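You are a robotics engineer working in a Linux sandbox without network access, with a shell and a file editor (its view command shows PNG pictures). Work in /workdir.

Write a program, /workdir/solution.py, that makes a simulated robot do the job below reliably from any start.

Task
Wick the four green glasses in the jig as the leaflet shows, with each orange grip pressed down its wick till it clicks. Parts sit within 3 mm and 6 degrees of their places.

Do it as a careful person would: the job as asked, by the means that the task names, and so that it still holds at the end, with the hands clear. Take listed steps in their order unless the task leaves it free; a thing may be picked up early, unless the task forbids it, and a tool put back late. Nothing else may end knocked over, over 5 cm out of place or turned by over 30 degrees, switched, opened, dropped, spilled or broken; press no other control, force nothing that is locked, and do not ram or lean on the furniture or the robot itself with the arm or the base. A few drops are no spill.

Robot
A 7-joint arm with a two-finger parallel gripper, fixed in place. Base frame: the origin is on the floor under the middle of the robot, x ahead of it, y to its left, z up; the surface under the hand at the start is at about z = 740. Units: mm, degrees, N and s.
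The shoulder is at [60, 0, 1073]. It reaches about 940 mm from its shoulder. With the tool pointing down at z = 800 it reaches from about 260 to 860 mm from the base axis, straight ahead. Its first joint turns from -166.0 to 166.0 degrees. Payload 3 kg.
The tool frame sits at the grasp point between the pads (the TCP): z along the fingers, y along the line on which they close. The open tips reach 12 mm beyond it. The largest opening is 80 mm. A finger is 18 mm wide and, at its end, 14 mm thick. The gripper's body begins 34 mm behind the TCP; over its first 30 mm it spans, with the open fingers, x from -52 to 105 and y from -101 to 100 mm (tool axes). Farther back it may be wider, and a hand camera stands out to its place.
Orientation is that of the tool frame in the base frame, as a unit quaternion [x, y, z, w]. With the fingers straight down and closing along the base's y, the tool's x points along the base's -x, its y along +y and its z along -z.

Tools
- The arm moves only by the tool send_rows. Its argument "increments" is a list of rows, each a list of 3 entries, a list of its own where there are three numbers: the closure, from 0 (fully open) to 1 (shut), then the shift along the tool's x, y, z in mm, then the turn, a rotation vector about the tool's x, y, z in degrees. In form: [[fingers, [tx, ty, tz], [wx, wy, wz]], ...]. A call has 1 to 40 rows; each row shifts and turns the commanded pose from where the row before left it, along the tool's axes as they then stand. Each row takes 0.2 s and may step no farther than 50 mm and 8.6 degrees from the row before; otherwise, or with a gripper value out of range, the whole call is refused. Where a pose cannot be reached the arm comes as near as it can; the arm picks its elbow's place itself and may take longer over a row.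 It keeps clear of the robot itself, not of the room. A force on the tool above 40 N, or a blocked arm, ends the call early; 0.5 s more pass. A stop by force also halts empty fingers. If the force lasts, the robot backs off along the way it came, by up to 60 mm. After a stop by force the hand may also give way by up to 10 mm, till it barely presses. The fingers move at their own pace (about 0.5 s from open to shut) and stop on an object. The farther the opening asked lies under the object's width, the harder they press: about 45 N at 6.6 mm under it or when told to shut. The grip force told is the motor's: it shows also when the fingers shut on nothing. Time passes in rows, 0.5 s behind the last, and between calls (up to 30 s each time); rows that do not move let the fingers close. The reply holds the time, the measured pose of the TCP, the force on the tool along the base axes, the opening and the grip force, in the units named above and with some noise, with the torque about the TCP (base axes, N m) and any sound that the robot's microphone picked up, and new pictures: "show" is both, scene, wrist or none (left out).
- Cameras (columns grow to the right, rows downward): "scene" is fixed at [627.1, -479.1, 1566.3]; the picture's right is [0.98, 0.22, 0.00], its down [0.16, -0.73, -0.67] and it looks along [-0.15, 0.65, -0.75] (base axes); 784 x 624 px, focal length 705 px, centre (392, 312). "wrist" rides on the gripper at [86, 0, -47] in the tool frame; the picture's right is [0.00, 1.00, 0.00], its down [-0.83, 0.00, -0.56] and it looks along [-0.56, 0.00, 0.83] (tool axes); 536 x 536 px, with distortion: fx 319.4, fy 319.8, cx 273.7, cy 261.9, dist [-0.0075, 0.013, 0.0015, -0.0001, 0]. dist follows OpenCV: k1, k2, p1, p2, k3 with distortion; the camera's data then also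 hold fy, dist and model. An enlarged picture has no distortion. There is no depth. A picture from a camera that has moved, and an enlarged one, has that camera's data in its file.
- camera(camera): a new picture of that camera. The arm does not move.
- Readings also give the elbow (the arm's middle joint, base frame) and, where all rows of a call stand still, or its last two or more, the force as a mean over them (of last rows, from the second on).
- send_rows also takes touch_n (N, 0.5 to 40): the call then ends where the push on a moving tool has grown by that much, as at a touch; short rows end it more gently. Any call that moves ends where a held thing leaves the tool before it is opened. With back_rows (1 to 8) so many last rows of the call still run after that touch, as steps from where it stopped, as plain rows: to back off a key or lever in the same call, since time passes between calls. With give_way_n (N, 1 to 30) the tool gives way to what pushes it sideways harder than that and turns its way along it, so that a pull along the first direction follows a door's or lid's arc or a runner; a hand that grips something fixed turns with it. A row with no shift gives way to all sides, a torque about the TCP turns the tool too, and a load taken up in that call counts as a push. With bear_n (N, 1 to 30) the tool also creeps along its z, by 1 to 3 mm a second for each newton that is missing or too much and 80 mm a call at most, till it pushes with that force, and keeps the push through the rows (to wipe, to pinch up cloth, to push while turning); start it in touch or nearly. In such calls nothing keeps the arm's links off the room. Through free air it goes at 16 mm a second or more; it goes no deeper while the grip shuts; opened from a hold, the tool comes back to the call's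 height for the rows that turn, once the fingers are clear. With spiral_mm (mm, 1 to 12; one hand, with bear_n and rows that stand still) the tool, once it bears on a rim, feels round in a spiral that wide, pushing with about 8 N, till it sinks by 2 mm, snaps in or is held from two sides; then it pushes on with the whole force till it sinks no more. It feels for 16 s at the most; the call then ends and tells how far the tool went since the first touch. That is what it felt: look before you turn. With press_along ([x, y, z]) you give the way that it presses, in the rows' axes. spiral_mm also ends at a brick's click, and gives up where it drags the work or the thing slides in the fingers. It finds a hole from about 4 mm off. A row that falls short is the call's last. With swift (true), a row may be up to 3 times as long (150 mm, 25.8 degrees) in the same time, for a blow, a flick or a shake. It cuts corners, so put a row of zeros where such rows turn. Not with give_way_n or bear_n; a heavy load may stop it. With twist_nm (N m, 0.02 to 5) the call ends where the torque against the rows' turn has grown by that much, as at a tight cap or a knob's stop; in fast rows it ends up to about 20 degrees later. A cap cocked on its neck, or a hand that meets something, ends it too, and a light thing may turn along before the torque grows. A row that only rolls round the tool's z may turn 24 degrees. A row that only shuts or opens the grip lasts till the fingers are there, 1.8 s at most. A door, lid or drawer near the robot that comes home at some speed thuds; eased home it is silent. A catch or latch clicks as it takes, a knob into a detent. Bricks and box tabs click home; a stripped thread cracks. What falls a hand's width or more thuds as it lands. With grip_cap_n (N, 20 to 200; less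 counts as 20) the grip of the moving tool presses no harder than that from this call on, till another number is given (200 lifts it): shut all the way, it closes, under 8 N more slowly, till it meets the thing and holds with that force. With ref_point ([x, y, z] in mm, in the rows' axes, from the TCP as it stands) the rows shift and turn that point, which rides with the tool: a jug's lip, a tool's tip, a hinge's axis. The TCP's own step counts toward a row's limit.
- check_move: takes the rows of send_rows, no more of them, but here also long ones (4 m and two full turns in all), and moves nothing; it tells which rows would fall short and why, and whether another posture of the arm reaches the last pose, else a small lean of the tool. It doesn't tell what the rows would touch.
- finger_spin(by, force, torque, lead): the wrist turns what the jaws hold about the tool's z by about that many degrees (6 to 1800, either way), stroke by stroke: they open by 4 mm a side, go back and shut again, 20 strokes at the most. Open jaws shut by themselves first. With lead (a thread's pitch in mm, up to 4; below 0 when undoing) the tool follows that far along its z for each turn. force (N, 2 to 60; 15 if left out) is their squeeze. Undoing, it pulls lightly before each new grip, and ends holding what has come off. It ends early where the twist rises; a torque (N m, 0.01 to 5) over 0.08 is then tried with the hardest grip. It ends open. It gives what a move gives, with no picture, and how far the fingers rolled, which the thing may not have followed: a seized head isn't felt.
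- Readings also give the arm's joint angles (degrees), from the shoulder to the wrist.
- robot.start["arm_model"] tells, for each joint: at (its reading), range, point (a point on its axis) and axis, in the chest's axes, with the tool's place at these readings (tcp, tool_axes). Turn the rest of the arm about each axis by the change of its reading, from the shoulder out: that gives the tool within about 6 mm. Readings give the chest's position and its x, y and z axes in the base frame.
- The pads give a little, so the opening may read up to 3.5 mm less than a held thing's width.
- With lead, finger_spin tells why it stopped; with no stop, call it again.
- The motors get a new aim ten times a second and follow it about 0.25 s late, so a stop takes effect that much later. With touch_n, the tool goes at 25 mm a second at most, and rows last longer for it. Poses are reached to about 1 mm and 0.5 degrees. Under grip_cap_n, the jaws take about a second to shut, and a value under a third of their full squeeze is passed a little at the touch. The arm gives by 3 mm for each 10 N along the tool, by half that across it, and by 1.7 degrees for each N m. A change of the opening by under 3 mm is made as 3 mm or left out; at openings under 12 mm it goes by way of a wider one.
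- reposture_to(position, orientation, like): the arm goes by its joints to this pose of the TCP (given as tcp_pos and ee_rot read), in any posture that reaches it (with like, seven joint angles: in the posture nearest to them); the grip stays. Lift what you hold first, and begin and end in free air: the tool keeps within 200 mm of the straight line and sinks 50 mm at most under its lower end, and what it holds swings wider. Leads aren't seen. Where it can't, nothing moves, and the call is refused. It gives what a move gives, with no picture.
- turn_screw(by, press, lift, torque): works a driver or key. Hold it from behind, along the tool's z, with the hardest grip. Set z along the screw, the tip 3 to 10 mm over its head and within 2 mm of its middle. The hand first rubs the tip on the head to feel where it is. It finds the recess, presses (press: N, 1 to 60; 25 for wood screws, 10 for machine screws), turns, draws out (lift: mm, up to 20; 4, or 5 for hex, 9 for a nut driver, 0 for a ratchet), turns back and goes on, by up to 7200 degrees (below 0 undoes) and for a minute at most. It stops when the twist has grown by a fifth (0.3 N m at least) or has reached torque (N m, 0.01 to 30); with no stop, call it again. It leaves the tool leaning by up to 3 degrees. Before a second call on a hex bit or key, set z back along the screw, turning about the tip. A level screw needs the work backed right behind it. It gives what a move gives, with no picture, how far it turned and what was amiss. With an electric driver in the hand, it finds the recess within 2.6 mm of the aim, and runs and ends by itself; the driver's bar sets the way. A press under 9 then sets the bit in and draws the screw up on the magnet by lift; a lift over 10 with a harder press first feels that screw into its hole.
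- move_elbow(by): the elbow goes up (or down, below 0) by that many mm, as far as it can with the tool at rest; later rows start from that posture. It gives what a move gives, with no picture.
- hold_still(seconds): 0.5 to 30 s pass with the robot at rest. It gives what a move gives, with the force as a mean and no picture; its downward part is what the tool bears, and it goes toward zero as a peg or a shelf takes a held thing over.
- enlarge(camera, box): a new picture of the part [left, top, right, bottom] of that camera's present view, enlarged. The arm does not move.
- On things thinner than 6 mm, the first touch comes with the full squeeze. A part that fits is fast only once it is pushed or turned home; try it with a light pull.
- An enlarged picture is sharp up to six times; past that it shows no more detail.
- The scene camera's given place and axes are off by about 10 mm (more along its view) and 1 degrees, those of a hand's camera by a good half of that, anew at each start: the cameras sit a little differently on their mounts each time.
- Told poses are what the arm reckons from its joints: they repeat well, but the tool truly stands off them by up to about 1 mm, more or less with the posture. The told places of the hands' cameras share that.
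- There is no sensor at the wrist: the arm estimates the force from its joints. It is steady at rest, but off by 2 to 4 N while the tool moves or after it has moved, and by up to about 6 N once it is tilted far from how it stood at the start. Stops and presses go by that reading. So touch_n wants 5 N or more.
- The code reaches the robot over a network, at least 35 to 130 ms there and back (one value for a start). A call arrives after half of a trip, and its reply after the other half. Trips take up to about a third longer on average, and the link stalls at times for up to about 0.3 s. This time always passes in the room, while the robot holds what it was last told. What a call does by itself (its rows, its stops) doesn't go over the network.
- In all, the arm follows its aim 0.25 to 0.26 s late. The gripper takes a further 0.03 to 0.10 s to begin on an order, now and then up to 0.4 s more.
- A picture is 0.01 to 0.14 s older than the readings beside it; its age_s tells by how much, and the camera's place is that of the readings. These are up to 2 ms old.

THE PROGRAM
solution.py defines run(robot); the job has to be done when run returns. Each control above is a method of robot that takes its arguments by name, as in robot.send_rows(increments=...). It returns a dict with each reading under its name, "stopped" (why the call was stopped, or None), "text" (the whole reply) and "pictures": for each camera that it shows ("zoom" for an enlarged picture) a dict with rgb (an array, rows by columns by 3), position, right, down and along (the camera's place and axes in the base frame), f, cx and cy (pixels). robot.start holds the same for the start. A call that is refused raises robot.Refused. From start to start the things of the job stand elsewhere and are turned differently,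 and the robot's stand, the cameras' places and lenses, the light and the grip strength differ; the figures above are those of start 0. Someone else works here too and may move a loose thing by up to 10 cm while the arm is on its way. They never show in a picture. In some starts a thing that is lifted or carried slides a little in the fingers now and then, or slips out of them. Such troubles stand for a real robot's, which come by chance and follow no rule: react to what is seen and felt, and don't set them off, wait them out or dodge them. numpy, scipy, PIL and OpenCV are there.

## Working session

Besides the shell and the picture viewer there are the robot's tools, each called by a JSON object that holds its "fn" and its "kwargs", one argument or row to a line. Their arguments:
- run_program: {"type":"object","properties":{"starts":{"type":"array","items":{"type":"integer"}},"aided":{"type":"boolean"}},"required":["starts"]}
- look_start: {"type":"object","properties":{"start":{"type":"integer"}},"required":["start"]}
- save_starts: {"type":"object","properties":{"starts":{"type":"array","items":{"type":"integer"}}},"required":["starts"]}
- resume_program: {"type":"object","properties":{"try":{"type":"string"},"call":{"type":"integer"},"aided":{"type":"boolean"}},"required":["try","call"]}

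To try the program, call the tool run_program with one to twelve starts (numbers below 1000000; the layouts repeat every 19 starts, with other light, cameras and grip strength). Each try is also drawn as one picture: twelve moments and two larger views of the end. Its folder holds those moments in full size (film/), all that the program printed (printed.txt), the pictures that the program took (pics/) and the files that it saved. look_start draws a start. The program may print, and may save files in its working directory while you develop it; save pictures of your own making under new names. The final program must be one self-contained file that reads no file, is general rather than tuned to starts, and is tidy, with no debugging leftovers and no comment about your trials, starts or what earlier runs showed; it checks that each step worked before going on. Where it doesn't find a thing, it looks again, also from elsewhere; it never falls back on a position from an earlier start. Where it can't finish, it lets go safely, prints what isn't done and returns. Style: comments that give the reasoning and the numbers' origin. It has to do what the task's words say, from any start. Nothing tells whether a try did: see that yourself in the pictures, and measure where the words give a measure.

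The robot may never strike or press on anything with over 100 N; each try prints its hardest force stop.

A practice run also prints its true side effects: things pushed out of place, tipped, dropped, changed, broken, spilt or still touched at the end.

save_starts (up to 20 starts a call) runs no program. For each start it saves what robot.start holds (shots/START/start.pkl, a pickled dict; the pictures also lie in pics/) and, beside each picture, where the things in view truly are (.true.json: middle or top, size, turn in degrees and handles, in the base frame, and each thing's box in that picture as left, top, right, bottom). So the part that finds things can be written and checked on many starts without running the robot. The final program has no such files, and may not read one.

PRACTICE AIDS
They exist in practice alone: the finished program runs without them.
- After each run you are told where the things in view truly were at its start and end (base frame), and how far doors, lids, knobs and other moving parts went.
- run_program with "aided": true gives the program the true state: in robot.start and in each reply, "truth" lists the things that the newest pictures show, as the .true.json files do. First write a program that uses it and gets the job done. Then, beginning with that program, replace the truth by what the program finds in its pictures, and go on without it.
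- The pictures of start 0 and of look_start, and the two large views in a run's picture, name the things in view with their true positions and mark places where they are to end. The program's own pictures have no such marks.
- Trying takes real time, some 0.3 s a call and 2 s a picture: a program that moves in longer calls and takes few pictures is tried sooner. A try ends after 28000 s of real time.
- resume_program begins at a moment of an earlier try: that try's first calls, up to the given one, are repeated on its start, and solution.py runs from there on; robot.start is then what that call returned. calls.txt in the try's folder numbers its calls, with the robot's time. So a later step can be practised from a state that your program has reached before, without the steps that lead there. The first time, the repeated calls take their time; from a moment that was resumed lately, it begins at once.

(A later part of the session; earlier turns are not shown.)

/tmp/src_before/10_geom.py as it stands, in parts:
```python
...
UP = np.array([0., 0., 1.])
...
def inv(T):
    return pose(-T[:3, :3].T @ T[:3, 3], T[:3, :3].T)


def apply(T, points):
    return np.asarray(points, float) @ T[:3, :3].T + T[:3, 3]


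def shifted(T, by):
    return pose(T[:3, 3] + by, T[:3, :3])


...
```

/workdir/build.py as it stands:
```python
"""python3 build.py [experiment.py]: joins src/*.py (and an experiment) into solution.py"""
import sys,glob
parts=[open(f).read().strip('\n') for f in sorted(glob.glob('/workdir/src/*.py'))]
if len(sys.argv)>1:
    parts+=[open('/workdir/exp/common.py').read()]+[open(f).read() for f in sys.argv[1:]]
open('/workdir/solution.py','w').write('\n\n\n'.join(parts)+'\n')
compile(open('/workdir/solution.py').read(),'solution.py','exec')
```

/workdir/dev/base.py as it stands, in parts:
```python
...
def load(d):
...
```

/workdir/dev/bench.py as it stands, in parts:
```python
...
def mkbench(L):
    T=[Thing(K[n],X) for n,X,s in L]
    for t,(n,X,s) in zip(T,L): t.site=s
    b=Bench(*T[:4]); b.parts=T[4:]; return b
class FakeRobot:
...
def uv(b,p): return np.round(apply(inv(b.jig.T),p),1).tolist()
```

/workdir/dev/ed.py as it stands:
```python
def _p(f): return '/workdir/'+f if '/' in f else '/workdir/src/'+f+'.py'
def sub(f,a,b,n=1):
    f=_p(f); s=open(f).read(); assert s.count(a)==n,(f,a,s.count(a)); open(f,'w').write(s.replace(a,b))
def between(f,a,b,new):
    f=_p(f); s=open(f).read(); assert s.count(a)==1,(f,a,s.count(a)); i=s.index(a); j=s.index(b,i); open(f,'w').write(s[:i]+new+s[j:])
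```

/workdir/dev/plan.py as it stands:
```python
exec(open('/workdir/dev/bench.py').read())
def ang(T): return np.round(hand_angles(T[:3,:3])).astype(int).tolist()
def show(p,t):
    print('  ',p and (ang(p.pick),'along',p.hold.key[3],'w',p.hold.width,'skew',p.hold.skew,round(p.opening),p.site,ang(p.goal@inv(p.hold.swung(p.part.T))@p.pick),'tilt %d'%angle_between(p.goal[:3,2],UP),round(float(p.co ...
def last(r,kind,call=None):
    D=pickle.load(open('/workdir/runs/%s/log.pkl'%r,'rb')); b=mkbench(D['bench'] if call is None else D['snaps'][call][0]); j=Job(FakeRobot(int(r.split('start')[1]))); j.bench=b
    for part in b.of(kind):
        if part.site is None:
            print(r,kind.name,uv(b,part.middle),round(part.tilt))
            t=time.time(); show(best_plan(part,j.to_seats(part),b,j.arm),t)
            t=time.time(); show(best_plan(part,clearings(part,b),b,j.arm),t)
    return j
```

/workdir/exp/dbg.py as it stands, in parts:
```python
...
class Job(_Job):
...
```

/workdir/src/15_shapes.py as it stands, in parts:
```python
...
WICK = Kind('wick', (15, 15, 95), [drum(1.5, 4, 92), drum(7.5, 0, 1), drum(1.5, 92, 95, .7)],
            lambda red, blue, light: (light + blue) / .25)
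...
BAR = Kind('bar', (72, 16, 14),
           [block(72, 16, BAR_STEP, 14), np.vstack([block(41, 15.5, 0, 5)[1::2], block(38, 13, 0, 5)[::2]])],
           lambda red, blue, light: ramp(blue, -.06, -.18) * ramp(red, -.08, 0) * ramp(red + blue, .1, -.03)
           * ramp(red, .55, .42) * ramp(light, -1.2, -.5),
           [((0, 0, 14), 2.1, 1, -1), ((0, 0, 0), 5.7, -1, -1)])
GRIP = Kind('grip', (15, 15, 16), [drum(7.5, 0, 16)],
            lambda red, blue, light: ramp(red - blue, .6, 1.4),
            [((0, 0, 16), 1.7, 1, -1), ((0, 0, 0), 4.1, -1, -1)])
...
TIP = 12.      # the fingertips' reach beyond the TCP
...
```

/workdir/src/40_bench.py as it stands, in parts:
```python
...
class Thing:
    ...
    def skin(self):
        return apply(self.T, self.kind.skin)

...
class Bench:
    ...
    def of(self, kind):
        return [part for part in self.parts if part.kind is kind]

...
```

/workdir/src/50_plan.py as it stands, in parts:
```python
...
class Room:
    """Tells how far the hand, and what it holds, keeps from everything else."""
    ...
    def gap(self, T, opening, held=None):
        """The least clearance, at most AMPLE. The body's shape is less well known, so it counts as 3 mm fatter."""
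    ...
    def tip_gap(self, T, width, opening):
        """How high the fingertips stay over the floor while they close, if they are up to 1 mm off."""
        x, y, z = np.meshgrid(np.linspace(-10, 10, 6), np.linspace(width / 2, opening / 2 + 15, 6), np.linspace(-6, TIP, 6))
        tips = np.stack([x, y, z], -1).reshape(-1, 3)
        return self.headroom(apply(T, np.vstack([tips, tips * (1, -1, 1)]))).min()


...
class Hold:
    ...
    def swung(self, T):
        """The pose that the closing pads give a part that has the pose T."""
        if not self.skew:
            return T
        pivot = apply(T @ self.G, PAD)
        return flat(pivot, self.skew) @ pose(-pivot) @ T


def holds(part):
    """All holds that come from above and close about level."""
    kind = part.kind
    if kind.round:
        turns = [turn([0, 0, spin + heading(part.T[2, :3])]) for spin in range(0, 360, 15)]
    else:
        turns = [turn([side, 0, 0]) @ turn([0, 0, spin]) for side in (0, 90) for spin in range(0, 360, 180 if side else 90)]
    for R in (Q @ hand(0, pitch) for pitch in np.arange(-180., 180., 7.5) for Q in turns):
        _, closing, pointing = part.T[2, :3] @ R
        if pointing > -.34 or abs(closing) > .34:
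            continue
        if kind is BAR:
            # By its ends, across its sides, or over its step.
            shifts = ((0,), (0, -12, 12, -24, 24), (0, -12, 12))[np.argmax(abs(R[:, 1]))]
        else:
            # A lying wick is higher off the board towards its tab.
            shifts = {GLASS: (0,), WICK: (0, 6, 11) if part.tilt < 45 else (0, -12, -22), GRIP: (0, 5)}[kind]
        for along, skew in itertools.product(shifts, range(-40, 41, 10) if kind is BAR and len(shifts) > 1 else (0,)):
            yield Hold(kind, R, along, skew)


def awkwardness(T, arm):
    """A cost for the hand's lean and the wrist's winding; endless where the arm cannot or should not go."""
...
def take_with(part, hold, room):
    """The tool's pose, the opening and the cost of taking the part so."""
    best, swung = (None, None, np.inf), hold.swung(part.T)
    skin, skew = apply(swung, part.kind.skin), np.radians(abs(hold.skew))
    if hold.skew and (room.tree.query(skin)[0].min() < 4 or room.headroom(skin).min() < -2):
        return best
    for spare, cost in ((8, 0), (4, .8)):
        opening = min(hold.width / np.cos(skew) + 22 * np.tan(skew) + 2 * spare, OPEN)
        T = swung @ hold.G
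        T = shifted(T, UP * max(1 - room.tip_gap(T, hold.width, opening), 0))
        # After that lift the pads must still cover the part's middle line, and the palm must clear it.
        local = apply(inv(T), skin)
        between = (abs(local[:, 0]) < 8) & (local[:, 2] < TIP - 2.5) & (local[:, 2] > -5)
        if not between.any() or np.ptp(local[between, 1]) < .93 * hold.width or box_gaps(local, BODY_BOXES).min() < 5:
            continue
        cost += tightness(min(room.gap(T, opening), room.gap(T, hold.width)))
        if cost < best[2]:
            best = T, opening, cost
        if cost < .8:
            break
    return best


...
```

```bash
cd /workdir; cat src/40_bench.py src/60_job.py
```

```text
# ---------------------------------------------------------------- what stands where

TABLE_GUESS = 740.          # the task's figure; the pictures then give the true height
SURE, FAIR = .8, .55        # shares of an outline that are found: no need to look further; the thing is there
SITES = range(len(POCKETS))


class Thing:
    def __init__(self, kind, T):
        self.kind, self.T = kind, T
        self.site = None            # the pocket at which it is seated
        self.moves = 0              # how often it has been set down for a new hold
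        self.doubted = False        # it needs a close look
        self.confirmed = False      # it was doubted and has had that look
        self.handy = False          # the hand will get at it when its turn comes

    @property
    def middle(self):
        return apply(self.T, self.kind.middle)

    @property
    def tilt(self):
        return angle_between(self.T[:3, 2], UP)

    @property
    def top(self):
        return self.T[2, 3] + self.kind.size[2]

    def skin(self):
        return apply(self.T, self.kind.skin)

    def covers(self, points, margin=0.):
        """Which points lie over or under this level thing."""
        local = abs(apply(inv(self.T), points)[..., :2])
        if self.kind.round:
            return np.linalg.norm(local, axis=-1) < self.kind.size[0] / 2 + margin
        return (local < np.array(self.kind.size[:2]) / 2 + margin).all(-1)

    def gaps(self, points):
        """How far the points are from it; below 0 inside."""
        local = apply(inv(self.T), points).reshape(-1, 3)
        if self.kind.round:
            local = np.column_stack([np.hypot(local[:, 0], local[:, 1]), np.zeros(len(local)), local[:, 2]])
        return box_gaps(local, self.kind.boxes).min(1).reshape(np.shape(points)[:-1])


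def box_gaps(points, boxes):
    """Signed distances, points by boxes."""
    d = np.maximum(boxes[:, 0] - points[:, None], points[:, None] - boxes[:, 1])
    return np.linalg.norm(np.maximum(d, 0), axis=-1) + np.minimum(d.max(-1), 0)


def best_of(fits):
    return max(fits, key=lambda f: f.support, default=Fit(np.eye(4), 0., [], 0.))


def find_block(kind, views, chart, floor, z_spread):
    """The board, the jig or the stand: found on the chart by its colour and size, then fitted."""
    score, angles = chart.match(*chart.gather(views, kind.stands_out, floor + kind.size[2]), *kind.size[:2], 12)
    # The table's own edge runs close beside the board's, so guesses to either side are tried too.
    best = best_of(fit(kind, flat([*p[:2], floor] + aside * level(yaw + 90), yaw), views, 10, [15, 15, z_spread, .05, .05, 4])
                   for p, yaw, _ in chart.peaks(score, angles, .12, 40, 2) for aside in (0, -12, 12))
    return Thing(kind, best.T) if best.support > .45 else None


def find_leaflet(points, views, board):
    """The leaflet as a thing. It is the one steep plane full of detail near the board."""
    table = board.T[2, 3]
    points = points[(points[:, 2] > table + 25) & board.covers(points, 250)]
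    if len(points) < 30:
        return None
    best = np.zeros(len(points), bool)
    for a, b, c in points[np.random.default_rng(0).integers(len(points), size=(400, 3))]:
        normal = np.cross(b - a, c - a)
        if np.linalg.norm(normal) > 100 and abs(unit(normal)[2]) < .8:
            near = abs((points - a) @ unit(normal)) < 2.5
            best = near if near.sum() > best.sum() else best
    if best.sum() < 25:
        return None
    centre = points[best].mean(0)
    normal = np.linalg.svd(points[best] - centre, full_matrices=False)[2][2]
    normal *= np.sign(normal[2])
    along = unit(np.cross(UP, normal))
    up = np.cross(normal, along)
    foot = centre + up * (table - centre[2]) / up[2]
    # Its ends are where a strip along its white foot steps down to the table's tone, a sheet's width apart.
    u, n = np.arange(-460., 461., 2.), int(LEAFLET.size[0] / 2)
    strip = foot + u[:, None] * along + np.arange(6., 24., 4.)[:, None, None] * up
    total, count = np.zeros(len(u)), np.zeros(len(u))
    for view in views:
        seen = view.sees(strip)
        total += (sample(view.tones[2], view.pixels(strip)) * seen).sum(0)
        count += seen.sum(0)
    rise = ndimage.gaussian_filter1d(np.interp(u, u[count > 0], total[count > 0] / count[count > 0]), 1.5, order=1)
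    inside = (points[best] - foot) @ along
    allowed = (u[:-n] < np.percentile(inside, 2) + 5) & (u[n:] > np.percentile(inside, 98) - 5)
    middle = u[np.argmax(rise[:-n] - rise[n:] + allowed)] + n
    return Thing(LEAFLET, pose(foot + middle * along, np.column_stack([along, -normal, up])))


class Bench:
    """The board with all that stands on it and by it."""

    def __init__(self, board, jig, stand, leaflet):
        self.board, self.jig, self.stand, self.leaflet = board, jig, stand, leaflet
        self.parts = []
        self.clicked = set()        # the sites whose grip has clicked

    def of(self, kind):
        return [part for part in self.parts if part.kind is kind]

    def at(self, kind, site):
        return next((part for part in self.of(kind) if part.site == site), None)

    def next_kind(self, site):
        """What the site needs next; None if it has all."""
        return next((kind for kind in SEATS if not self.at(kind, site)), None)

    def seat(self, kind, site):
        """Where that part belongs; the glass sets the axis for the rest. Bars lie across the jig."""
        T, glass = self.jig.T @ flat((POCKETS[site], 0, SEATS[kind]), 90), self.at(GLASS, site)
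        return T if kind is GLASS or glass is None else pose((*glass.T[:2, 3], T[2, 3]), T[:3, :3])

    def homes(self, kind):
        """The seats, and for wicks also the stand's holes."""
        holes = [self.stand.T @ pose((x, 0, STAND_FLOOR)) for x in STAND_HOLES if kind is WICK]
        return holes + [self.seat(kind, site) for site in SITES]

    def sits(self, part, site):
        """Whether the part is in its seat there. A grip counts as soon as it is on the wick.

        Places are measured to about 2 mm. Only a wick can stand upright a little beside its seat.
        What a grip has locked together is not taken apart over a near miss.
        """
        offset, slack = inv(self.seat(part.kind, site)) @ part.T, 2 if site in self.clicked else 1
        return (np.hypot(*offset[:2, 3]) < slack * (3 if part.kind is WICK else 5.5) and part.tilt < slack * 4
                and -3 < offset[2, 3] / slack < (12 if part.kind is GRIP else 2)
                and (part.kind.round or abs(offset[1, 0]) < slack * np.sin(np.radians(5))))

    def settle(self):
        """Work out anew which parts are seated, from the glasses upward."""
        for part in self.parts:
            part.site = None
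        for kind, site in itertools.product(SEATS, SITES):
            for part in self.of(kind):
                if self.next_kind(site) is kind and self.sits(part, site):
                    part.site = site

    def in_the_way(self, site):
        """The loose parts in or over that pocket."""
        glass = Thing(GLASS, self.seat(GLASS, site))
        return [part for part in self.parts if part.site is None and glass.covers(part.skin()).any()]

    def floor(self, points, below=-np.inf):
        """The height of the table, board, jig or stand under each point, or of a seated part that ends below that."""
        z = np.full(np.shape(points)[:-1], self.board.T[2, 3])
        for thing in (self.board, self.jig, self.stand):
            z[thing.covers(points)] = thing.top
        for site in SITES:
            seat = self.seat(GLASS, site)[:3, 3]
            z[np.linalg.norm(points[..., :2] - seat[:2], axis=-1) < 27] = seat[2]
        for part in self.of(GLASS) + self.of(BAR):
            if part.site is not None and part.top < below:
                z[part.covers(points)] = part.top
        return z

    def rested(self, kind, R, middle):
        """The pose of a part so turned, let down from that place until it meets something."""
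        T = pose(middle - R @ kind.middle, R)
        skin = apply(T, kind.skin)
        return shifted(T, UP * (self.floor(skin, middle[2] + 3) - skin[:, 2]).max())

    def others(self, *left_out):
        return [t for t in [self.jig, self.stand, self.leaflet] + self.parts if t not in left_out]

    def blockers(self, near, *left_out):
        """What may hide that place from the camera. Glass hides nothing."""
        return [(t.T, t.kind.boxes) for t in self.others(*left_out) if t.kind is not GLASS and t.gaps(near) < 160]

    def spot(self, kind, views):
        """Places that show the kind's colour in a patch of its size: (place, heading, score)."""
        length, width, height, cell = (40, 40, 20, 4.) if kind is GLASS else (*kind.size[:2], 10, 2.)
        # Parts can have dropped off the board, but the table ends 15 mm before its near edge.
        half = np.array(BOARD.size[:2]) / 2
        charts = [Chart(self.board.T, -half - (50, 15), half + (50, 80), cell)]
        charts[0].points[..., 2] = self.floor(charts[0].points) + height
        if kind is not GLASS and self.at(GLASS, 0):         # or they lie on top of the glasses
            charts.append(Chart(shifted(self.jig.T, UP * SEATS[GRIP]), (-200, -80), (200, 80), cell))
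        found = []
        for chart in charts:
            values, count = chart.gather(views, kind.stands_out, chart.points[..., 2], [(self.leaflet.T, LEAFLET.boxes)])
            if kind is BAR:             # the stand is of much the same wood
                count[self.stand.covers(chart.points, 5)] = 0
            found += chart.peaks(*chart.match(values, count, length, width, width / 3, kind.round), .2, .9 * width, 12)
        return found

    def propped(self, part):
        """Whether the part stands on a step or touches something, so that it could rest at a slant."""
        skin = part.skin()
        foot = skin[skin[:, 2] < skin[:, 2].min() + 16]
        return np.ptp(self.floor(foot)) > 3 or any(thing.gaps(skin).min() < 2 for thing in self.others()
                                                   if np.linalg.norm(thing.middle - part.middle) > 6)

    def refit(self, kind, T, views, blockers):
        """A fit that keeps to the height and the lean of a pose in which the part can rest."""
        if kind is WICK:
            return fit(kind, T, views, 3, [1, 1, .5, 1, 1, .01], blockers, pivot=T[:3, 3])
        return fit(kind, T, views, 2 + kind.size[2] / 9, [6, 6, 1.2, .3, .3, 10], blockers)

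    def stray_wicks(self, views, *left_out):
        """Fits of the wicks that these views show besides the known ones, however they lie."""
        known = [thing for thing in self.others(*left_out) if thing.kind is not GLASS]

        def allowed(points):
            return (self.board.covers(points, 80) & (points[:, 2] > self.floor(points) - 1)
                    & np.all([thing.gaps(points) > (4 if thing.kind is WICK else 0) for thing in known], 0))
        fits = []
        for ends in find_threads(views, self.board.T[2, 3], self.jig.T[2, 3] + 130, allowed):
            # The tab may be at either end, and either end may be hidden.
            guesses = [pose(start, swing(UP, b - a)) for a, b in (ends, ends[::-1])
                       for start in (a, a - 4 * unit(b - a), b - WICK.size[2] * unit(b - a))]
            blockers = self.blockers(ends.mean(0), *left_out)
            fits.append(best_of(fit(WICK, T, views, 4, [2, 2, 5, 3, 3, .01], blockers, T[:3, :3]) for T in guesses))
        return fits

    def make_out(self, kind, place, yaw, views, *left_out, upright_only=False):
        """The best fit of a part at about that place: at home or upright if that fits well, else however it may rest."""
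        span, blockers = 6 + kind.size[2] / 3, self.blockers(place, *left_out)

        def guess(R):
            T, score = slide(kind, self.rested(kind, R, place), views, span, blockers)
            return score, self.rested(kind, R, apply(T, kind.middle))

        def free(T):
            f = fit(kind, T, views, span / 3, [6, 6, 7, 12, 12, 10], blockers)
            part = Thing(kind, f.T)
            if self.propped(part):
                return f
            # On a flat floor it can only stand, lie or stand on its head.
            R = f.T[:3, :3]
            face = R[2] * (abs(R[2]) == abs(R[2]).max()) if not kind.round or abs(R[2, 2]) > .7 else R[2] * (1, 1, 0)
            return self.refit(kind, self.rested(kind, swing(R @ face, UP) @ R, part.middle), views, blockers)
        upright = turn([0, 0, yaw])
        rests = [T for T in self.homes(kind) if np.linalg.norm(apply(T, kind.middle) - place) < 22]
        best = best_of(self.refit(kind, T, views, blockers) for T in rests + ([] if kind is WICK else [guess(upright)[1]]))
        if best.support > SURE or upright_only:
            return best
        if kind is WICK:
            other = best_of(f for f in self.stray_wicks(views, *left_out) if Thing(kind, f.T).gaps(place) < 25)
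        else:
            turns = [turn(tilt * level(yaw + a)) @ upright for tilt in ((0, 22, 90) if kind is GLASS else (0, 90, 180))
                     for a in (range(0, 360, 30 if kind.round else 180) if tilt % 180 else [0])]
            other = best_of(map(free, [best.T] + [T for _, T in sorted(map(guess, turns), key=lambda g: -g[0])[:6]]))
        # A free fit always does a little better than a bound one.
        return other if other.support > best.support + .06 else best
# ---------------------------------------------------------------- getting about and looking

LOOK_HEIGHT = 55.      # mm above a grasp: the part is then in the middle of the picture, clear of the fingers


class Load:
    """The part that is in the fingers."""

    def __init__(self, part, in_hand, width, full_width):
        self.part, self.kind, self.in_hand, self.width = part, part.kind, in_hand, width
        self.share = (1 + width / full_width) / 2       # of its width; the pads and the part give about alike
        self.misses = 0                                 # how often it has failed to go to its seat with this hold


class Scout:
    """Moves the hand about and keeps the bench up to date."""

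    def __init__(self, robot):
        self.robot = robot
        self.arm = Arm(robot)
        self.eye = Eye(robot, self.arm)
        self.bench = None
        self.held = None
        self.sweeps = 0

    def check_hold(self):
        if self.held is not None and self.arm.width < .4 * self.held.width:
            load, self.held = self.held, None
            raise Trouble(f'the {load.kind.name} slipped out of the fingers', near=self.arm.tool[:3, 3])

    def go(self, *stops, **options):
        """Move in free air; a stop there means that something is not as it was thought to be."""
        done = self.arm.move(*stops, **options)
        self.check_hold()
        if not done:
            raise Trouble(f'a move was cut short ({self.arm.stopped})', near=self.arm.tool[:3, 3])

    def travel(self, goal):
        stops = [goal] if self.bench is None else way(self.arm.aim, goal, Room(self.bench), self.arm, self.arm.width, self.held)
        if stops is None:
            raise Trouble('there is no clear way')
        self.go(*stops, still=3)
        self.arm.raise_elbow()
        self.check_hold()

    def feel_to(self, goal, force, gentle=6.):
        """Move straight to the goal until something pushes back; says whether something did.

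        The arm stops 0.25 s late, so the last millimetres go at 10 mm/s, which adds under 10 N.
        """
        start = self.arm.aim
        length = np.linalg.norm(goal[:3, 3] - start[:3, 3])
        near = shifted(goal, (start[:3, 3] - goal[:3, 3]) * min(gentle / max(length, 1e-6), 1))
        poses = self.arm.between(start, near, 5) * int(length > gentle) + self.arm.between(near, goal, 2)
        touched = not self.arm.follow(poses + poses[-1:], touch_n=force)
        self.check_hold()
        return touched

    def masked(self, view):
        """The view, with what the held part covers counted as unseen."""
        if self.held is not None:
            view.hand.append((view.tool @ self.held.in_hand, self.held.kind.boxes))
        return view

    def find_jig(self):
        """Look down from high up: first where the scene camera is aimed, then to either side and nearer."""
        scene = self.robot.start['pictures']['scene']
        aim = np.add(scene['position'], np.multiply(scene['along'], (TABLE_GUESS - scene['position'][2]) / scene['along'][2]))
        for aside, radius in ((0, np.hypot(*aim[:2]) - 40), (-30, 500), (30, 500), (-60, 500), (60, 500)):
            bearing = heading(aim) + aside
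            self.travel(pose(np.clip(radius, 400, 650) * level(bearing) + UP * (TABLE_GUESS + 430), hand(bearing, 20)))
            view = self.eye.look()
            chart = Chart(flat(view.eye + 420 * view.pose[:3, 2], 0), (-480, -480), (480, 480), 5)
            jig = find_block(JIG, [view], chart, TABLE_GUESS + BOARD.size[2], 15)
            if jig is not None:
                return jig, view
        raise Trouble('the jig is not to be seen')

    def facing(self, T):
        """The same level pose, turned half round if need be, so that its y points away from the robot."""
        return T if T[:3, 1] @ level(self.arm.bearing(T[:3, 3])) > 0 else T @ flat((0, 0, 0), 180)

    def tour(self, frame, stops):
        """Pictures from (along, across, height, yaw, pitch, roll), all counted from the frame."""
        views = []
        for u, v, z, yaw, pitch, roll in stops:
            T = self.arm.within_reach(pose(apply(frame, (u, v, z)), hand(heading(frame[:3, 1]) + yaw, pitch, roll)))
            if self.arm.reaches(T) and (self.bench is None or Room(self.bench).gap(T, self.arm.width, self.held) >= AMPLE):
                self.travel(T)
                views.append(self.masked(self.eye.look()))
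        return views

    def set_up(self):
        """Calibrate the hand camera and find all that stays put. Returns pictures of the whole board."""
        jig, first = self.find_jig()
        frame = self.facing(jig.T)
        sweep = self.tour(frame, [(u, -30, 280, 0, 18, 0) for u in (-280, -95, 95, 280)])
        views = list(sweep)
        for again in range(3):
            # The jig's grain and the leaflet, seen with the hand turned and leant every way.
            views += self.tour(shifted(frame, UP * 25 * again), [
                (100, 30, 240, 60, 0, 15), (90, 10, 190, 30, -10, 0), (0, 20, 220, 0, 25, 0),
                (-90, 10, 190, -30, -10, 0), (-100, 30, 240, -60, 0, -15)])
            found = calibrate([first] + views)
            if found is None:
                continue
            self.eye.fix, points = found
            # Most of what lies round the jig is bare board.
            around = Chart(frame, (-340, -170), (340, 100), 8).points
            bare = ~jig.covers(around, 35)
            self.eye.grey = np.median(np.vstack([sample(view.smooth, view.pixels(around))[view.sees(around) & bare]
                                                 for view in sweep]), 0)
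            for view in [first] + views:
                view.update()
            on_top = points[jig.covers(points, -5) & (abs(points[:, 2] - jig.top) < 20)]
            floor = np.median(on_top[:, 2]) - JIG.size[2] if len(on_top) > 20 else jig.T[2, 3]
            chart = Chart(frame, (-560, -340), (560, 340), 4)
            blocks = [find_block(BOARD, [first] + sweep, chart, floor - BOARD.size[2], .01),
                      find_block(JIG, views, chart, floor, .01), find_block(STAND, views, chart, floor, .01)]
            leaflet = blocks[0] and find_leaflet(points, [first] + views, blocks[0])
            if all(blocks) and leaflet:
                for thing in blocks:
                    thing.T = self.facing(thing.T)
                self.bench = Bench(*blocks, leaflet)
                return views
        raise Trouble('the board, the jig, the stand or the leaflet could not be made out')

    def close_looks(self, place, size, count, *left_out):
        """Enlarged pictures of a place from well different sides, all with a clear line of sight."""
        room, blockers = Room(self.bench), self.bench.blockers(place, *left_out)
        probes = place + corners(*[[s * min(size / 4, 10)] * 2 + [z] for s, z in ((-1, 0), (1, 4))])
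        options = []
        for yaw, pitch in itertools.product(range(0, 360, 30), (-15, 0, 15)):
            R = hand(self.arm.bearing(place) + yaw, pitch)
            camera = pose(R=R) @ self.eye.mount
            for distance in (170, 210, 260, 320):
                T = pose(place - camera[:3, 2] * (distance + size / 2) - camera[:3, 3], R)
                if self.arm.reaches(T) and room.gap(shifted(T, -UP * 10), self.arm.width, self.held) >= AMPLE:
                    clear = in_sight(T[:3, 3] + camera[:3, 3], probes, blockers).mean()
                    options.append((T, camera[:3, 2], 60 * clear - distance / 8 - abs(wrap(yaw)) / 12 - abs(pitch) / 3))
                    break
        views = []
        while options and len(views) < count:
            options.sort(key=lambda o: o[2] + min([45] + [angle_between(o[1], v.pose[:3, 2]) for v in views]))
            T = options.pop()[0]
            if way(self.arm.aim, T, room, self.arm, self.arm.width, self.held):
                self.travel(T)
                views.append(self.masked(self.eye.look(place + corners([-size / 2] * 3, [size / 2] * 3))))
        return views

    def inspect(self, part):
        """Make out a part from close by; says whether it is there."""
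        views = self.close_looks(part.middle, max(part.kind.size) + 16, 3, part)
        f = self.bench.make_out(part.kind, part.middle, heading(part.T[:3, 0]), views, part)
        part.doubted, part.confirmed = False, part.doubted
        if f.support > FAIR:
            part.T = f.T
            if part.kind is GRIP and part.site is None and wrong_way_round(f.T, views):
                part.T = f.T @ pose(2 * GRIP.middle, turn([180, 0, 0]))
        return f.support > FAIR and all(other.gaps(part.middle) > 2 for other in self.bench.of(part.kind) if other is not part)

    def missing(self, kind):
        return len(SITES) - len(self.bench.of(kind)) - (self.held is not None and self.held.kind is kind)

    def count_in(self, kind, views):
        """Add to the bench such parts of that kind as these pictures show and it does not know yet."""
        bench = self.bench

        def add(fits):
            for f in sorted(fits, key=lambda f: -f.support):
                part = Thing(kind, f.T)
                if (self.missing(kind) and f.support > .25 and all(other.gaps(part.middle) > 2 for other in bench.of(kind))
                        and (f.support > SURE and part.tilt < 4 or self.inspect(part))):
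                    bench.parts.append(part)
        if self.missing(kind) and kind is WICK:
            fits = [bench.refit(WICK, T, views, bench.blockers(T[:3, 3])) for T in bench.homes(WICK)]
            add(f for f in fits if f.support > FAIR)
            if self.missing(kind):
                add(bench.stray_wicks(views))
        elif self.missing(kind):
            add(bench.make_out(kind, place, yaw, views, upright_only=True) for place, yaw, _ in bench.spot(kind, views))
        bench.settle()

    def follow_blocks(self, views):
        """If the jig or the stand has been moved, move it on the bench too, with what is in it."""
        bench = self.bench
        for thing in (bench.jig, bench.stand):
            thing.doubted, thing.confirmed = False, thing.doubted
            load = [part for part in bench.parts if thing.covers(part.middle)]
            here = fit(thing.kind, thing.T, views, 3, [1, 1, .01, .01, .01, .3], bench.blockers(thing.middle, thing))
            if here.seen > .5 and here.support < .5:
                found = find_block(thing.kind, views, Chart(thing.T, (-330, -240), (330, 240), 4), thing.T[2, 3], .01)
                if found is not None:
                    T = min(found.T, found.T @ flat((0, 0, 0), 180), key=lambda T: angle_between(T[:3, 0], thing.T[:3, 0]))
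                    for part in load:
                        part.T = T @ inv(thing.T) @ part.T
                    thing.T = T

    def take_stock(self, views, near, radius):
        """Check the known parts within that radius against the pictures, then add those that were missing."""
        bench = self.bench
        self.follow_blocks(views)
        for part in sorted(bench.parts, key=lambda part: -part.T[2, 3]):
            # A seated part is vouched for by the one that sits on it.
            bench.settle()
            covered = part.site is not None and any(other.site == part.site and other.T[2, 3] > part.T[2, 3] for other in bench.parts)
            if part.doubted or not covered and np.linalg.norm((part.middle - near)[:2]) < radius:
                f = bench.refit(part.kind, part.T, views, bench.blockers(part.middle, part))
                unsure = f.seen > .5 and (f.support < FAIR or np.linalg.norm(f.T[:3, 3] - part.T[:3, 3]) > 3)
                if (part.doubted or unsure) and not self.inspect(part):
                    bench.parts.remove(part)
        for kind in SEATS:
            self.count_in(kind, views)

    def look_round(self, near):
        place = np.array([*near[:2], self.bench.jig.top + 10])
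        self.take_stock(self.close_looks(place, 260, 4), place, 130)

    def sweep(self):
        """Look over the whole board, each time from another side."""
        self.sweeps += 1
        yaw, pitch = ((0, 5), (35, 10), (-35, 10))[self.sweeps % 3]
        stops = [(u, v, 270, yaw, pitch, 0) for v, row in ((-90, (-320, -105, 105, 320)), (70, (290, 95, -95, -290))) for u in row]
        self.take_stock(self.tour(self.bench.board.T, stops), self.bench.board.middle, np.inf)
```

```bash
cd /workdir; python3 build.py; cat dev/bench.py; cat > /tmp/b.py <<'E'
exec(open('/workdir/dev/plan.py').read())
for call in (None,472):
    D=pickle.load(open('/workdir/runs/025_start61/log.pkl','rb')); b=mkbench(D['bench'] if call is None else D['snaps'][call][0]); j=Job(FakeRobot(61)); j.bench=b
    for part in b.of(WICK):
        if part.site is None and part.tilt>45:
            print(call, uv(b,part.middle), part.tilt, np.round(part.T,2))
            room=Room(b,part)
            n=0;ok=0;tk=0
            for hold in holds(part):
                n+=1
                a=awkwardness(hold.swung(part.T)@hold.G,j.arm)
                if np.isfinite(a):
                    ok+=1
                    T=part.T@hold.G
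                    op=hold.width+16
                    lift=max(1-room.tip_gap(T,hold.width,op),0)
                    T=shifted(T,UP*lift)
                    local=apply(inv(T),part.skin())
                    between = (abs(local[:, 0]) < 8) & (local[:, 2] < TIP - 2.5) & (local[:, 2] > -5)
                    r=take_with(part,hold,room)
                    if ok<40: print(ang(T),hold.key,round(lift,1),between.sum(),between.any() and np.ptp(local[between,1]).round(2), local[abs(local[:,0])<8][:,2].min().round(1),r[2])
            print(n,ok)
E
python3 /tmp/b.py 2>&1 | head -120
```

```text
"""helpers: rebuild a bench from a log"""
exec(open('/workdir/dev/log.py').read())
K={k.name:k for k in (BOARD,JIG,STAND,LEAFLET,GLASS,WICK,BAR,GRIP)}
def mkbench(L):
    T=[Thing(K[n],X) for n,X,s in L]
    for t,(n,X,s) in zip(T,L): t.site=s
    b=Bench(*T[:4]); b.parts=T[4:]; return b
class FakeRobot:
    def __init__(s,start): s.start=pickle.load(open('/workdir/shots/%d/start.pkl'%(start%19),'rb'))
def uv(b,p): return np.round(apply(inv(b.jig.T),p),1).tolist()
None [-281.2, 32.7, 4.8] 93.89343941431106 [[  0.73  -0.46  -0.5  316.34]
 [ -0.46   0.2   -0.86 601.13]
 [  0.5    0.87  -0.07 759.89]
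 [  0.     0.     0.     1.  ]]
[-120, -49, 0] (np.float64(-0.61), np.float64(0.0), np.float64(0.79), 0, 3.0) 11.2 0 False 10.8 inf
[-120, -49, 0] (np.float64(-0.61), np.float64(0.0), np.float64(0.79), -12, 3.0) 10.4 1 0.0 9.1 inf
[-120, -49, 0] (np.float64(-0.61), np.float64(0.0), np.float64(0.79), -22, 3.0) 9.7 3 2.6 8.5 inf
[-106, -39, 19] (np.float64(-0.71), np.float64(0.0), np.float64(0.71), 0, 3.0) 16.9 0 False 17.9 inf
[-106, -39, 19] (np.float64(-0.71), np.float64(0.0), np.float64(0.71), -12, 3.0) 16.1 0 False 16.2 inf
[-106, -39, 19] (np.float64(-0.71), np.float64(0.0), np.float64(0.71), -22, 3.0) 15.5 0 False 15.6 inf
[-120, -41, 0] (np.float64(-0.71), np.float64(0.0), np.float64(0.71), 0, 3.0) 11.1 1 0.0 9.1 inf
[-120, -41, 0] (np.float64(-0.71), np.float64(0.0), np.float64(0.71), -12, 3.0) 10.3 1 0.0 7.4 inf
[-120, -41, 0] (np.float64(-0.71), np.float64(0.0), np.float64(0.71), -22, 3.0) 9.6 2 0.0 6.8 inf
[-134, -39, -19] (np.float64(-0.71), np.float64(0.0), np.float64(0.71), 0, 3.0) 16.9 0 False 17.9 inf
[-134, -39, -19] (np.float64(-0.71), np.float64(0.0), np.float64(0.71), -12, 3.0) 16.1 0 False 16.2 inf
[-134, -39, -19] (np.float64(-0.71), np.float64(0.0), np.float64(0.71), -22, 3.0) 15.5 0 False 15.6 inf
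[-109, -32, 18] (np.float64(-0.79), np.float64(0.0), np.float64(0.61), 0, 3.0) 16.6 0 False 16.3 inf
[-109, -32, 18] (np.float64(-0.79), np.float64(0.0), np.float64(0.61), -12, 3.0) 15.8 0 False 14.7 inf
[-109, -32, 18] (np.float64(-0.79), np.float64(0.0), np.float64(0.61), -22, 3.0) 15.1 0 False 14.0 inf
[-120, -34, 0] (np.float64(-0.79), np.float64(0.0), np.float64(0.61), 0, 3.0) 10.7 0 False 9.7 inf
[-120, -34, 0] (np.float64(-0.79), np.float64(0.0), np.float64(0.61), -12, 3.0) 9.9 3 2.6 8.1 inf
[-120, -34, 0] (np.float64(-0.79), np.float64(0.0), np.float64(0.61), -22, 3.0) 9.3 3 2.6 7.5 inf
[-131, -32, -18] (np.float64(-0.79), np.float64(0.0), np.float64(0.61), 0, 3.0) 16.6 0 False 16.3 inf
[-131, -32, -18] (np.float64(-0.79), np.float64(0.0), np.float64(0.61), -12, 3.0) 15.8 0 False 14.7 inf
[-131, -32, -18] (np.float64(-0.79), np.float64(0.0), np.float64(0.61), -22, 3.0) 15.1 0 False 14.0 inf
[-112, -25, 17] (np.float64(-0.87), np.float64(0.0), np.float64(0.5), 0, 3.0) 16.1 0 False 14.9 inf
[-112, -25, 17] (np.float64(-0.87), np.float64(0.0), np.float64(0.5), -12, 3.0) 15.3 0 False 15.1 inf
[-112, -25, 17] (np.float64(-0.87), np.float64(0.0), np.float64(0.5), -22, 3.0) 14.6 0 False 14.4 inf
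[-120, -26, 0] (np.float64(-0.87), np.float64(0.0), np.float64(0.5), 0, 3.0) 10.2 0 False 10.0 inf
[-120, -26, 0] (np.float64(-0.87), np.float64(0.0), np.float64(0.5), -12, 3.0) 9.4 3 2.6 8.5 inf
[-120, -26, 0] (np.float64(-0.87), np.float64(0.0), np.float64(0.5), -22, 3.0) 8.7 3 2.6 7.8 inf
[-128, -25, -17] (np.float64(-0.87), np.float64(0.0), np.float64(0.5), 0, 3.0) 16.1 0 False 14.9 inf
[-128, -25, -17] (np.float64(-0.87), np.float64(0.0), np.float64(0.5), -12, 3.0) 15.3 0 False 15.1 inf
[-128, -25, -17] (np.float64(-0.87), np.float64(0.0), np.float64(0.5), -22, 3.0) 14.6 0 False 14.4 inf
[-114, -18, 16] (np.float64(-0.92), np.float64(0.0), np.float64(0.38), 0, 3.0) 15.4 0 False 15.1 inf
[-114, -18, 16] (np.float64(-0.92), np.float64(0.0), np.float64(0.38), -12, 3.0) 14.5 0 False 13.7 inf
[-114, -18, 16] (np.float64(-0.92), np.float64(0.0), np.float64(0.38), -22, 3.0) 13.9 0 False 13.1 inf
[-120, -19, 0] (np.float64(-0.92), np.float64(0.0), np.float64(0.38), 0, 3.0) 9.4 3 2.6 8.6 inf
[-120, -19, 0] (np.float64(-0.92), np.float64(0.0), np.float64(0.38), -12, 3.0) 8.6 3 2.6 8.6 inf
[-120, -19, 0] (np.float64(-0.92), np.float64(0.0), np.float64(0.38), -22, 3.0) 7.9 4 2.6 7.8 inf
[-126, -18, -16] (np.float64(-0.92), np.float64(0.0), np.float64(0.38), 0, 3.0) 15.4 0 False 15.1 inf
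[-126, -18, -16] (np.float64(-0.92), np.float64(0.0), np.float64(0.38), -12, 3.0) 14.5 0 False 13.7 inf
[-126, -18, -16] (np.float64(-0.92), np.float64(0.0), np.float64(0.38), -22, 3.0) 13.9 0 False 13.1 inf
324 198
472 [97.5, -71.9, 18.1] 111.72342816446184 [[  0.97  -0.22  -0.14 491.93]
 [ -0.21  -0.34  -0.92 261.29]
 [  0.15   0.92  -0.37 787.56]
 [  0.     0.     0.     1.  ]]
[81, 68, 0] (np.float64(-0.0), np.float64(0.0), np.float64(1.0), 0, 3.0) 3.8 30 2.96 -65.6 inf
[81, 68, 0] (np.float64(-0.0), np.float64(0.0), np.float64(1.0), -12, 3.0) 0 24 2.96 -55.0 inf
[81, 68, 0] (np.float64(-0.0), np.float64(0.0), np.float64(1.0), -22, 3.0) 0 24 2.96 -45.0 inf
[-80, -43, 19] (np.float64(-0.38), np.float64(0.0), np.float64(0.92), 0, 3.0) 10.1 4 2.59 4.7 inf
[-80, -43, 19] (np.float64(-0.38), np.float64(0.0), np.float64(0.92), -12, 3.0) 5.7 21 2.73 -6.0 inf
[81, -52, 0] (np.float64(0.87), np.float64(0.0), np.float64(-0.5), 0, 3.0) 4.6 22 2.96 2.1 inf
[81, -52, 0] (np.float64(0.87), np.float64(0.0), np.float64(-0.5), -12, 3.0) 0.2 32 2.96 -1.6 inf
[81, -52, 0] (np.float64(0.87), np.float64(0.0), np.float64(-0.5), -22, 3.0) 0 30 2.96 -1.6 inf
[81, -44, 0] (np.float64(0.92), np.float64(0.0), np.float64(-0.38), 0, 3.0) 4.6 23 2.96 3.1 inf
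[81, -44, 0] (np.float64(0.92), np.float64(0.0), np.float64(-0.38), -12, 3.0) 0.2 30 2.96 -0.8 inf
[81, -44, 0] (np.float64(0.92), np.float64(0.0), np.float64(-0.38), -22, 3.0) 0 30 2.96 -0.9 inf
[73, -43, -19] (np.float64(0.92), np.float64(0.0), np.float64(-0.38), 0, 3.0) 10.1 2 0.0 7.9 inf
[73, -43, -19] (np.float64(0.92), np.float64(0.0), np.float64(-0.38), -12, 3.0) 5.7 21 2.73 4.2 inf
[73, -43, -19] (np.float64(0.92), np.float64(0.0), np.float64(-0.38), -22, 3.0) 2.0 31 2.73 0.4 inf
[81, -37, 0] (np.float64(0.97), np.float64(0.0), np.float64(-0.26), 0, 3.0) 4.4 28 2.96 3.9 inf
[81, -37, 0] (np.float64(0.97), np.float64(0.0), np.float64(-0.26), -12, 3.0) 0 30 2.96 -0.1 inf
[81, -37, 0] (np.float64(0.97), np.float64(0.0), np.float64(-0.26), -22, 3.0) 0 30 2.96 -0.1 inf
[86, -36, 17] (np.float64(0.97), np.float64(0.0), np.float64(-0.26), 0, 3.0) 9.9 2 1.49 8.9 inf
[86, -36, 17] (np.float64(0.97), np.float64(0.0), np.float64(-0.26), -12, 3.0) 5.5 24 2.99 5.0 inf
[86, -36, 17] (np.float64(0.97), np.float64(0.0), np.float64(-0.26), -22, 3.0) 1.8 30 2.99 1.3 inf
[76, -36, -17] (np.float64(0.97), np.float64(0.0), np.float64(-0.26), 0, 3.0) 9.9 2 1.36 8.8 inf
[76, -36, -17] (np.float64(0.97), np.float64(0.0), np.float64(-0.26), -12, 3.0) 5.5 23 2.73 4.9 inf
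[76, -36, -17] (np.float64(0.97), np.float64(0.0), np.float64(-0.26), -22, 3.0) 1.8 30 2.73 1.2 inf
[81, -29, 0] (np.float64(0.99), np.float64(0.0), np.float64(-0.13), 0, 3.0) 3.9 30 2.96 4.4 inf
[81, -29, 0] (np.float64(0.99), np.float64(0.0), np.float64(-0.13), -12, 3.0) 0 30 2.96 0.7 inf
[81, -29, 0] (np.float64(0.99), np.float64(0.0), np.float64(-0.13), -22, 3.0) 0 30 2.96 0.7 inf
[83, -29, 16] (np.float64(0.99), np.float64(0.0), np.float64(-0.13), 0, 3.0) 9.5 1 0.0 9.4 inf
[83, -29, 16] (np.float64(0.99), np.float64(0.0), np.float64(-0.13), -12, 3.0) 5.1 28 2.99 5.4 inf
[83, -29, 16] (np.float64(0.99), np.float64(0.0), np.float64(-0.13), -22, 3.0) 1.4 30 2.99 1.9 inf
[79, -29, -16] (np.float64(0.99), np.float64(0.0), np.float64(-0.13), 0, 3.0) 9.5 1 0.0 9.3 inf
[79, -29, -16] (np.float64(0.99), np.float64(0.0), np.float64(-0.13), -12, 3.0) 5.1 28 2.73 5.3 inf
[79, -29, -16] (np.float64(0.99), np.float64(0.0), np.float64(-0.13), -22, 3.0) 1.4 30 2.73 1.8 inf
[81, -22, 0] (np.float64(1.0), np.float64(0.0), np.float64(-0.0), 0, 3.0) 3.3 30 2.96 4.6 inf
[81, -22, 0] (np.float64(1.0), np.float64(0.0), np.float64(-0.0), -12, 3.0) 0 30 2.96 1.6 inf
[81, -22, 0] (np.float64(1.0), np.float64(0.0), np.float64(-0.0), -22, 3.0) 0 30 2.96 1.6 inf
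[81, -22, 15] (np.float64(1.0), np.float64(0.0), np.float64(-0.0), 0, 3.0) 8.9 0 False 9.6 inf
[81, -22, 15] (np.float64(1.0), np.float64(0.0), np.float64(-0.0), -12, 3.0) 4.4 24 2.99 5.6 inf
[81, -22, 15] (np.float64(1.0), np.float64(0.0), np.float64(-0.0), -22, 3.0) 0.7 30 2.99 2.3 inf
[81, -22, -15] (np.float64(1.0), np.float64(0.0), np.float64(-0.0), 0, 3.0) 8.9 4 0.0 9.5 inf
342 128
```

```bash
cd /workdir; python3 - <<'E'
exec(open('/workdir/dev/ed.py').read())
sub('50_plan',"np.ptp(local[between, 1]) < .93 * hold.width or","np.ptp(local[between, 1]) < .93 * hold.width - .5 or")
E
python3 build.py; cat > /tmp/b.py <<'E'
exec(open('/workdir/dev/plan.py').read())
last('025_start61',WICK)
for call in (472,):
    D=pickle.load(open('/workdir/runs/025_start61/log.pkl','rb')); b=mkbench(D['bench'] if call is None else D['snaps'][call][0]); j=Job(FakeRobot(61)); j.bench=b
    for t in b.parts: print(t.kind.name,t.site,uv(b,t.middle),round(t.tilt))
    for part in b.of(WICK):
        if part.site is None and part.tilt>45:
            room=Room(b,part)
            ok=0
            for hold in holds(part):
                a=awkwardness(hold.swung(part.T)@hold.G,j.arm)
                if np.isfinite(a) and a<2:
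                    ok+=1
                    T=part.T@hold.G
                    op=hold.width+8
                    lift=max(1-room.tip_gap(T,hold.width,op),0)
                    T=shifted(T,UP*lift)
                    if ok<14: print(ang(T),hold.key[3],round(lift,1),room.gap(T,op),room.gap(T,3))
E
python3 /tmp/b.py 2>&1 | head -60; grep -n "PICK\|TROUBLE\|DROP" runs/025_start61/steps.txt | tail -30
```

```text
025_start61 wick [-281.2, 32.7, 4.8] 94
   None 0.5s
   ([60, -26, 0], 'along', -12, 'w', 3.0, 'skew', 0, 19, None, [60, 67, 0], 'tilt 0', 13.0) 6.4s
bar None [230.3, -111.2, 7.1] 0
bar None [321.1, 45.6, 7.2] 0
bar None [349.8, 118.7, 7.2] 0
bar None [67.2, -111.5, 6.9] 0
grip None [124.3, 126.9, 8.4] 0
grip None [-82.6, -86.0, 8.0] 0
grip None [86.4, -177.7, 7.5] 0
grip None [-179.9, -145.9, 7.9] 0
glass 0 [-122.6, -0.9, 44.8] 0
glass 1 [-39.9, -0.6, 44.8] 0
glass 2 [40.4, -1.1, 45.0] 0
glass 3 [122.9, -0.8, 45.0] 0
wick 0 [-122.6, -1.6, 68.5] 0
wick None [97.5, -71.9, 18.1] 112
wick 1 [-40.1, -0.6, 68.6] 0
wick 2 [40.3, -1.5, 68.6] 0
[81, -22, 0] 0 3.3 -5.827213397020671 -4.173274787796288
[81, -22, 0] -12 0 -6.581997232161768 -3.6697601078242315
[81, -22, 0] -22 0 -5.075744607384991 -2.9144880878661183
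[81, -14, 0] 0 2.4 -5.827213397020614 -4.173274787796345
[81, -14, 0] -12 0 -6.581997232161768 -3.6697601078242315
[81, -14, 0] -22 0 -5.471365033868608 -2.9144880878660615
[81, -7, 0] 0 1.3 -5.827213397020614 -4.173274787796345
[81, -7, 0] -12 0 -6.581997232161768 -3.6697601078242315
[81, -7, 0] -22 0 -5.305084901422106 -2.9144880878660615
[81, 1, 0] 0 0.3 -5.82770158183763 -4.173274787796345
[81, 1, 0] -12 0 -6.581997232161768 -3.6697601078242315
[81, 1, 0] -22 0 -8.117509094732497 -8.117509094732497
[81, 8, 0] 0 1.6 -5.82770158183763 -4.173274787796345
11:PICK grip [-24, 79, 760.1] tilt 0 hand [74, 0, 0] key [0. 0. 0.] open 31.0 site None [60, 0, 0] skew 0.0 cost 0.7 call 68
17:PICK glass [-283, -50, 783.1] tilt 0 hand [75, 0, 0] key [0. 0. 0.] open 68.0 site 0 [46, 0, 0] skew 0.0 cost 0.0 call 92
24:PICK glass [-229, 58, 783.1] tilt 0 hand [52, 0, 0] key [0. 0. 0.] open 68.0 site 1 [4, 0, 0] skew 0.0 cost 0.0 call 104
39:PICK glass [7, -11, 805.6] tilt 91 hand [159, -32, 0] key [60.  0.  0.] open 68.0 site None [60, 60, 0] skew 0.0 cost 11.3 call 209
45:PICK glass [-142, 102, 783.2] tilt 0 hand [58, 0, 0] key [0. 0. 0.] open 68.0 site 1 [8, 0, 0] skew 0.0 cost 0.0 call 227
52:PICK glass [-347, -157, 782.9] tilt 0 hand [84, 0, 0] key [0. 0. 0.] open 68.0 site 2 [9, 0, 0] skew 0.0 cost 0.0 call 239
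59:PICK glass [-281, -26, 783.2] tilt 0 hand [65, 0, 0] key [0. 0. 0.] open 68.0 site 3 [9, 0, 0] skew 0.0 cost 0.0 call 251
66:PICK wick [273, -61, 805.4] tilt 0 hand [5, 0, 0] key [0. 6. 0.] open 19.0 site 0 [49, 0, 0] skew 0.0 cost 0.3 call 266
74:PICK wick [317, -61, 805.3] tilt 0 hand [1, 0, 0] key [0. 6. 0.] open 19.0 site 1 [46, 0, 0] skew 0.0 cost 0.3 call 288
92:PICK wick [362, -60, 805.4] tilt 0 hand [-4, 0, 0] key [0. 6. 0.] open 19.0 site 1 [40, 0, 0] skew 0.0 cost 0.3 call 434
100:PICK wick [229, -60, 805.4] tilt 0 hand [26, 0, 0] key [0. 6. 0.] open 19.0 site 2 [41, 0, 0] skew 0.0 cost 0.3 call 453
108:PICK wick [97, -72, 770.0] tilt 111 hand [81, -7, 0] key [105.  11.   0.] open 11.0 site None [60, 15, 0] skew 0.0 cost 53.5 call 472
130:PICK bar [230, -111, 759.0] tilt 0 hand [35, 0, 0] key [ 0.  0. 90.] open 80.0 site 0 [135, 0, 0] skew 0.0 cost 3.1 call 661
138:PICK bar [321, 46, 759.0] tilt 0 hand [-45, 0, 0] key [ 0.  0. 90.] open 80.0 site 1 [-45, 0, 0] skew 0.0 cost 3.2 call 676
146:PICK bar [350, 119, 759.0] tilt 0 hand [29, 0, 0] key [ 0.  0. 90.] open 80.0 site 2 [-45, 0, 0] skew 0.0 cost 3.1 call 691
154:PICK grip [124, 127, 760.3] tilt 0 hand [71, 0, 0] key [0. 0. 0.] open 31.0 site 1 [41, 0, 0] skew 0.0 cost 5.0 call 703
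162:PICK grip [-83, -86, 759.8] tilt 0 hand [39, -7, 0] key [-7.5  0.   0. ] open 31.0 site 2 [25, -8, 0] skew 0.0 cost 5.5 call 716
169:PICK grip [86, -178, 759.3] tilt 0 hand [22, 0, 0] key [0. 0. 0.] open 31.0 site 0 [52, 0, 0] skew 0.0 cost 5.6 call 728
```

```bash
cd /workdir; python3 - <<'E'
exec(open('/workdir/dev/ed.py').read())
sub('50_plan',"WICK: (0, 6, 11) if part.tilt < 45 else (0, -12, -22), GRIP","WICK: (0, 6, 11) + (-12, -22) * (part.tilt > 45), GRIP")
E
sed -i 's/(-12, -22) \* (part.tilt > 45)/(-12, -22) * int(part.tilt > 45)/' src/50_plan.py
python3 build.py; cat > /tmp/b.py <<'E'
exec(open('/workdir/dev/plan.py').read())
last('025_start61',WICK,472)
D=pickle.load(open('/workdir/runs/025_start49/log.pkl','rb')); b=mkbench(D['bench']); j=Job(FakeRobot(49)); j.bench=b
for t in b.parts: print(t.kind.name,t.site,uv(b,t.middle),round(t.tilt), np.round(inv(b.jig.T)[:3,:3]@t.T[:3,0],2))
for part in b.of(BAR):
    if part.site is None:
        room=Room(b,part); res=[]
        for hold in holds(part):
            a=awkwardness(hold.swung(part.T)@hold.G,j.arm)
            if np.isfinite(a) and not hold.skew:
                T=part.T@hold.G
                op=hold.width+8
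                lift=max(1-room.tip_gap(T,hold.width,op),0)
                T=shifted(T,UP*lift)
                res.append((min(room.gap(T,op),room.gap(T,hold.width)),ang(T),hold.key[3:],round(lift,1)))
        for r in sorted(res,key=lambda r:-r[0])[:12]: print(r)
E
python3 /tmp/b.py 2>&1 | head -60; ls runs/025_start49 runs/025_start49/film
```

```text
025_start61 wick [97.5, -71.9, 18.1] 112
   None 2.2s
   ([81, -7, 0], 'along', 11, 'w', 3.0, 'skew', 0, 11, None, [60, 15, 0], 'tilt 90', 53.5) 1.9s
glass 0 [-123.4, 2.1, 44.8] 0 [ 1. -0. -0.]
glass 1 [-41.2, 2.1, 45.0] 0 [ 0.5  -0.87 -0.  ]
glass 2 [39.9, 1.2, 45.3] 0 [-0.01  1.   -0.  ]
glass 3 [121.9, 0.5, 44.9] 0 [ 0.25 -0.97  0.  ]
wick 0 [-124.0, 2.0, 68.6] 0 [0.71 0.71 0.  ]
wick 1 [-41.1, 2.6, 68.5] 1 [ 0.5   0.87 -0.01]
wick 3 [121.3, 0.9, 68.6] 1 [0.87 0.5  0.01]
wick 2 [39.4, 1.2, 68.6] 0 [ 0.  1. -0.]
bar 0 [-122.8, 2.8, 78.1] 0 [ 0. -1. -0.]
bar 3 [122.3, 2.2, 78.2] 0 [ 0. -1. -0.]
bar 1 [-42.2, 2.9, 78.0] 0 [-0. -1. -0.]
bar None [46.6, 39.9, 35.2] 0 [ 0.94  0.33 -0.  ]
grip 1 [-41.5, 2.7, 92.9] 0 [ 0.97 -0.26 -0.  ]
grip 0 [-123.0, 3.5, 93.0] 0 [0.97 0.26 0.  ]
grip None [-83.2, -83.8, 8.5] 0 [ 1.  0. -0.]
grip 3 [122.5, 2.2, 93.0] 0 [ 0.71 -0.71  0.  ]
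(np.float64(-2.7241607698705366), [154, -7, 0], (12, 16), 0)
(np.float64(-2.7241607698705934), [-26, 7, 0], (12, 16), 0)
(np.float64(-3.4383535640316722), [154, 8, 0], (24, 16), 0)
(np.float64(-5.519088350423203), [154, 0, 0], (12, 16), 0)
(np.float64(-6.4268200215905935), [154, -30, 0], (-24, 16), 0)
(np.float64(-6.42682002159065), [-26, 30, 0], (-24, 16), 0)
(np.float64(-6.934352578917498), [154, -15, 0], (-12, 16), 0)
(np.float64(-6.934352578917498), [-26, 15, 0], (-12, 16), 0)
(np.float64(-6.992995225081245), [-26, 0, 0], (24, 16), 0)
(np.float64(-6.992995225081245), [154, 0, 0], (24, 16), 0)
(np.float64(-7.114763736569913), [154, -22, 0], (0, 16), 0)
(np.float64(-7.114763736569913), [-26, 22, 0], (0, 16), 0)
runs/025_start49:
calls.txt
film
film.png
log.pkl
pics
printed.txt
solution.py
steps.txt

runs/025_start49/film:
00_0s.png
01_50s.png
02_79s.png
03_169s.png
04_245s.png
05_302s.png
06_426s.png
07_527s.png
08_731s.png
09_1007s.png
10_1117s.png
11_1256s.png
```

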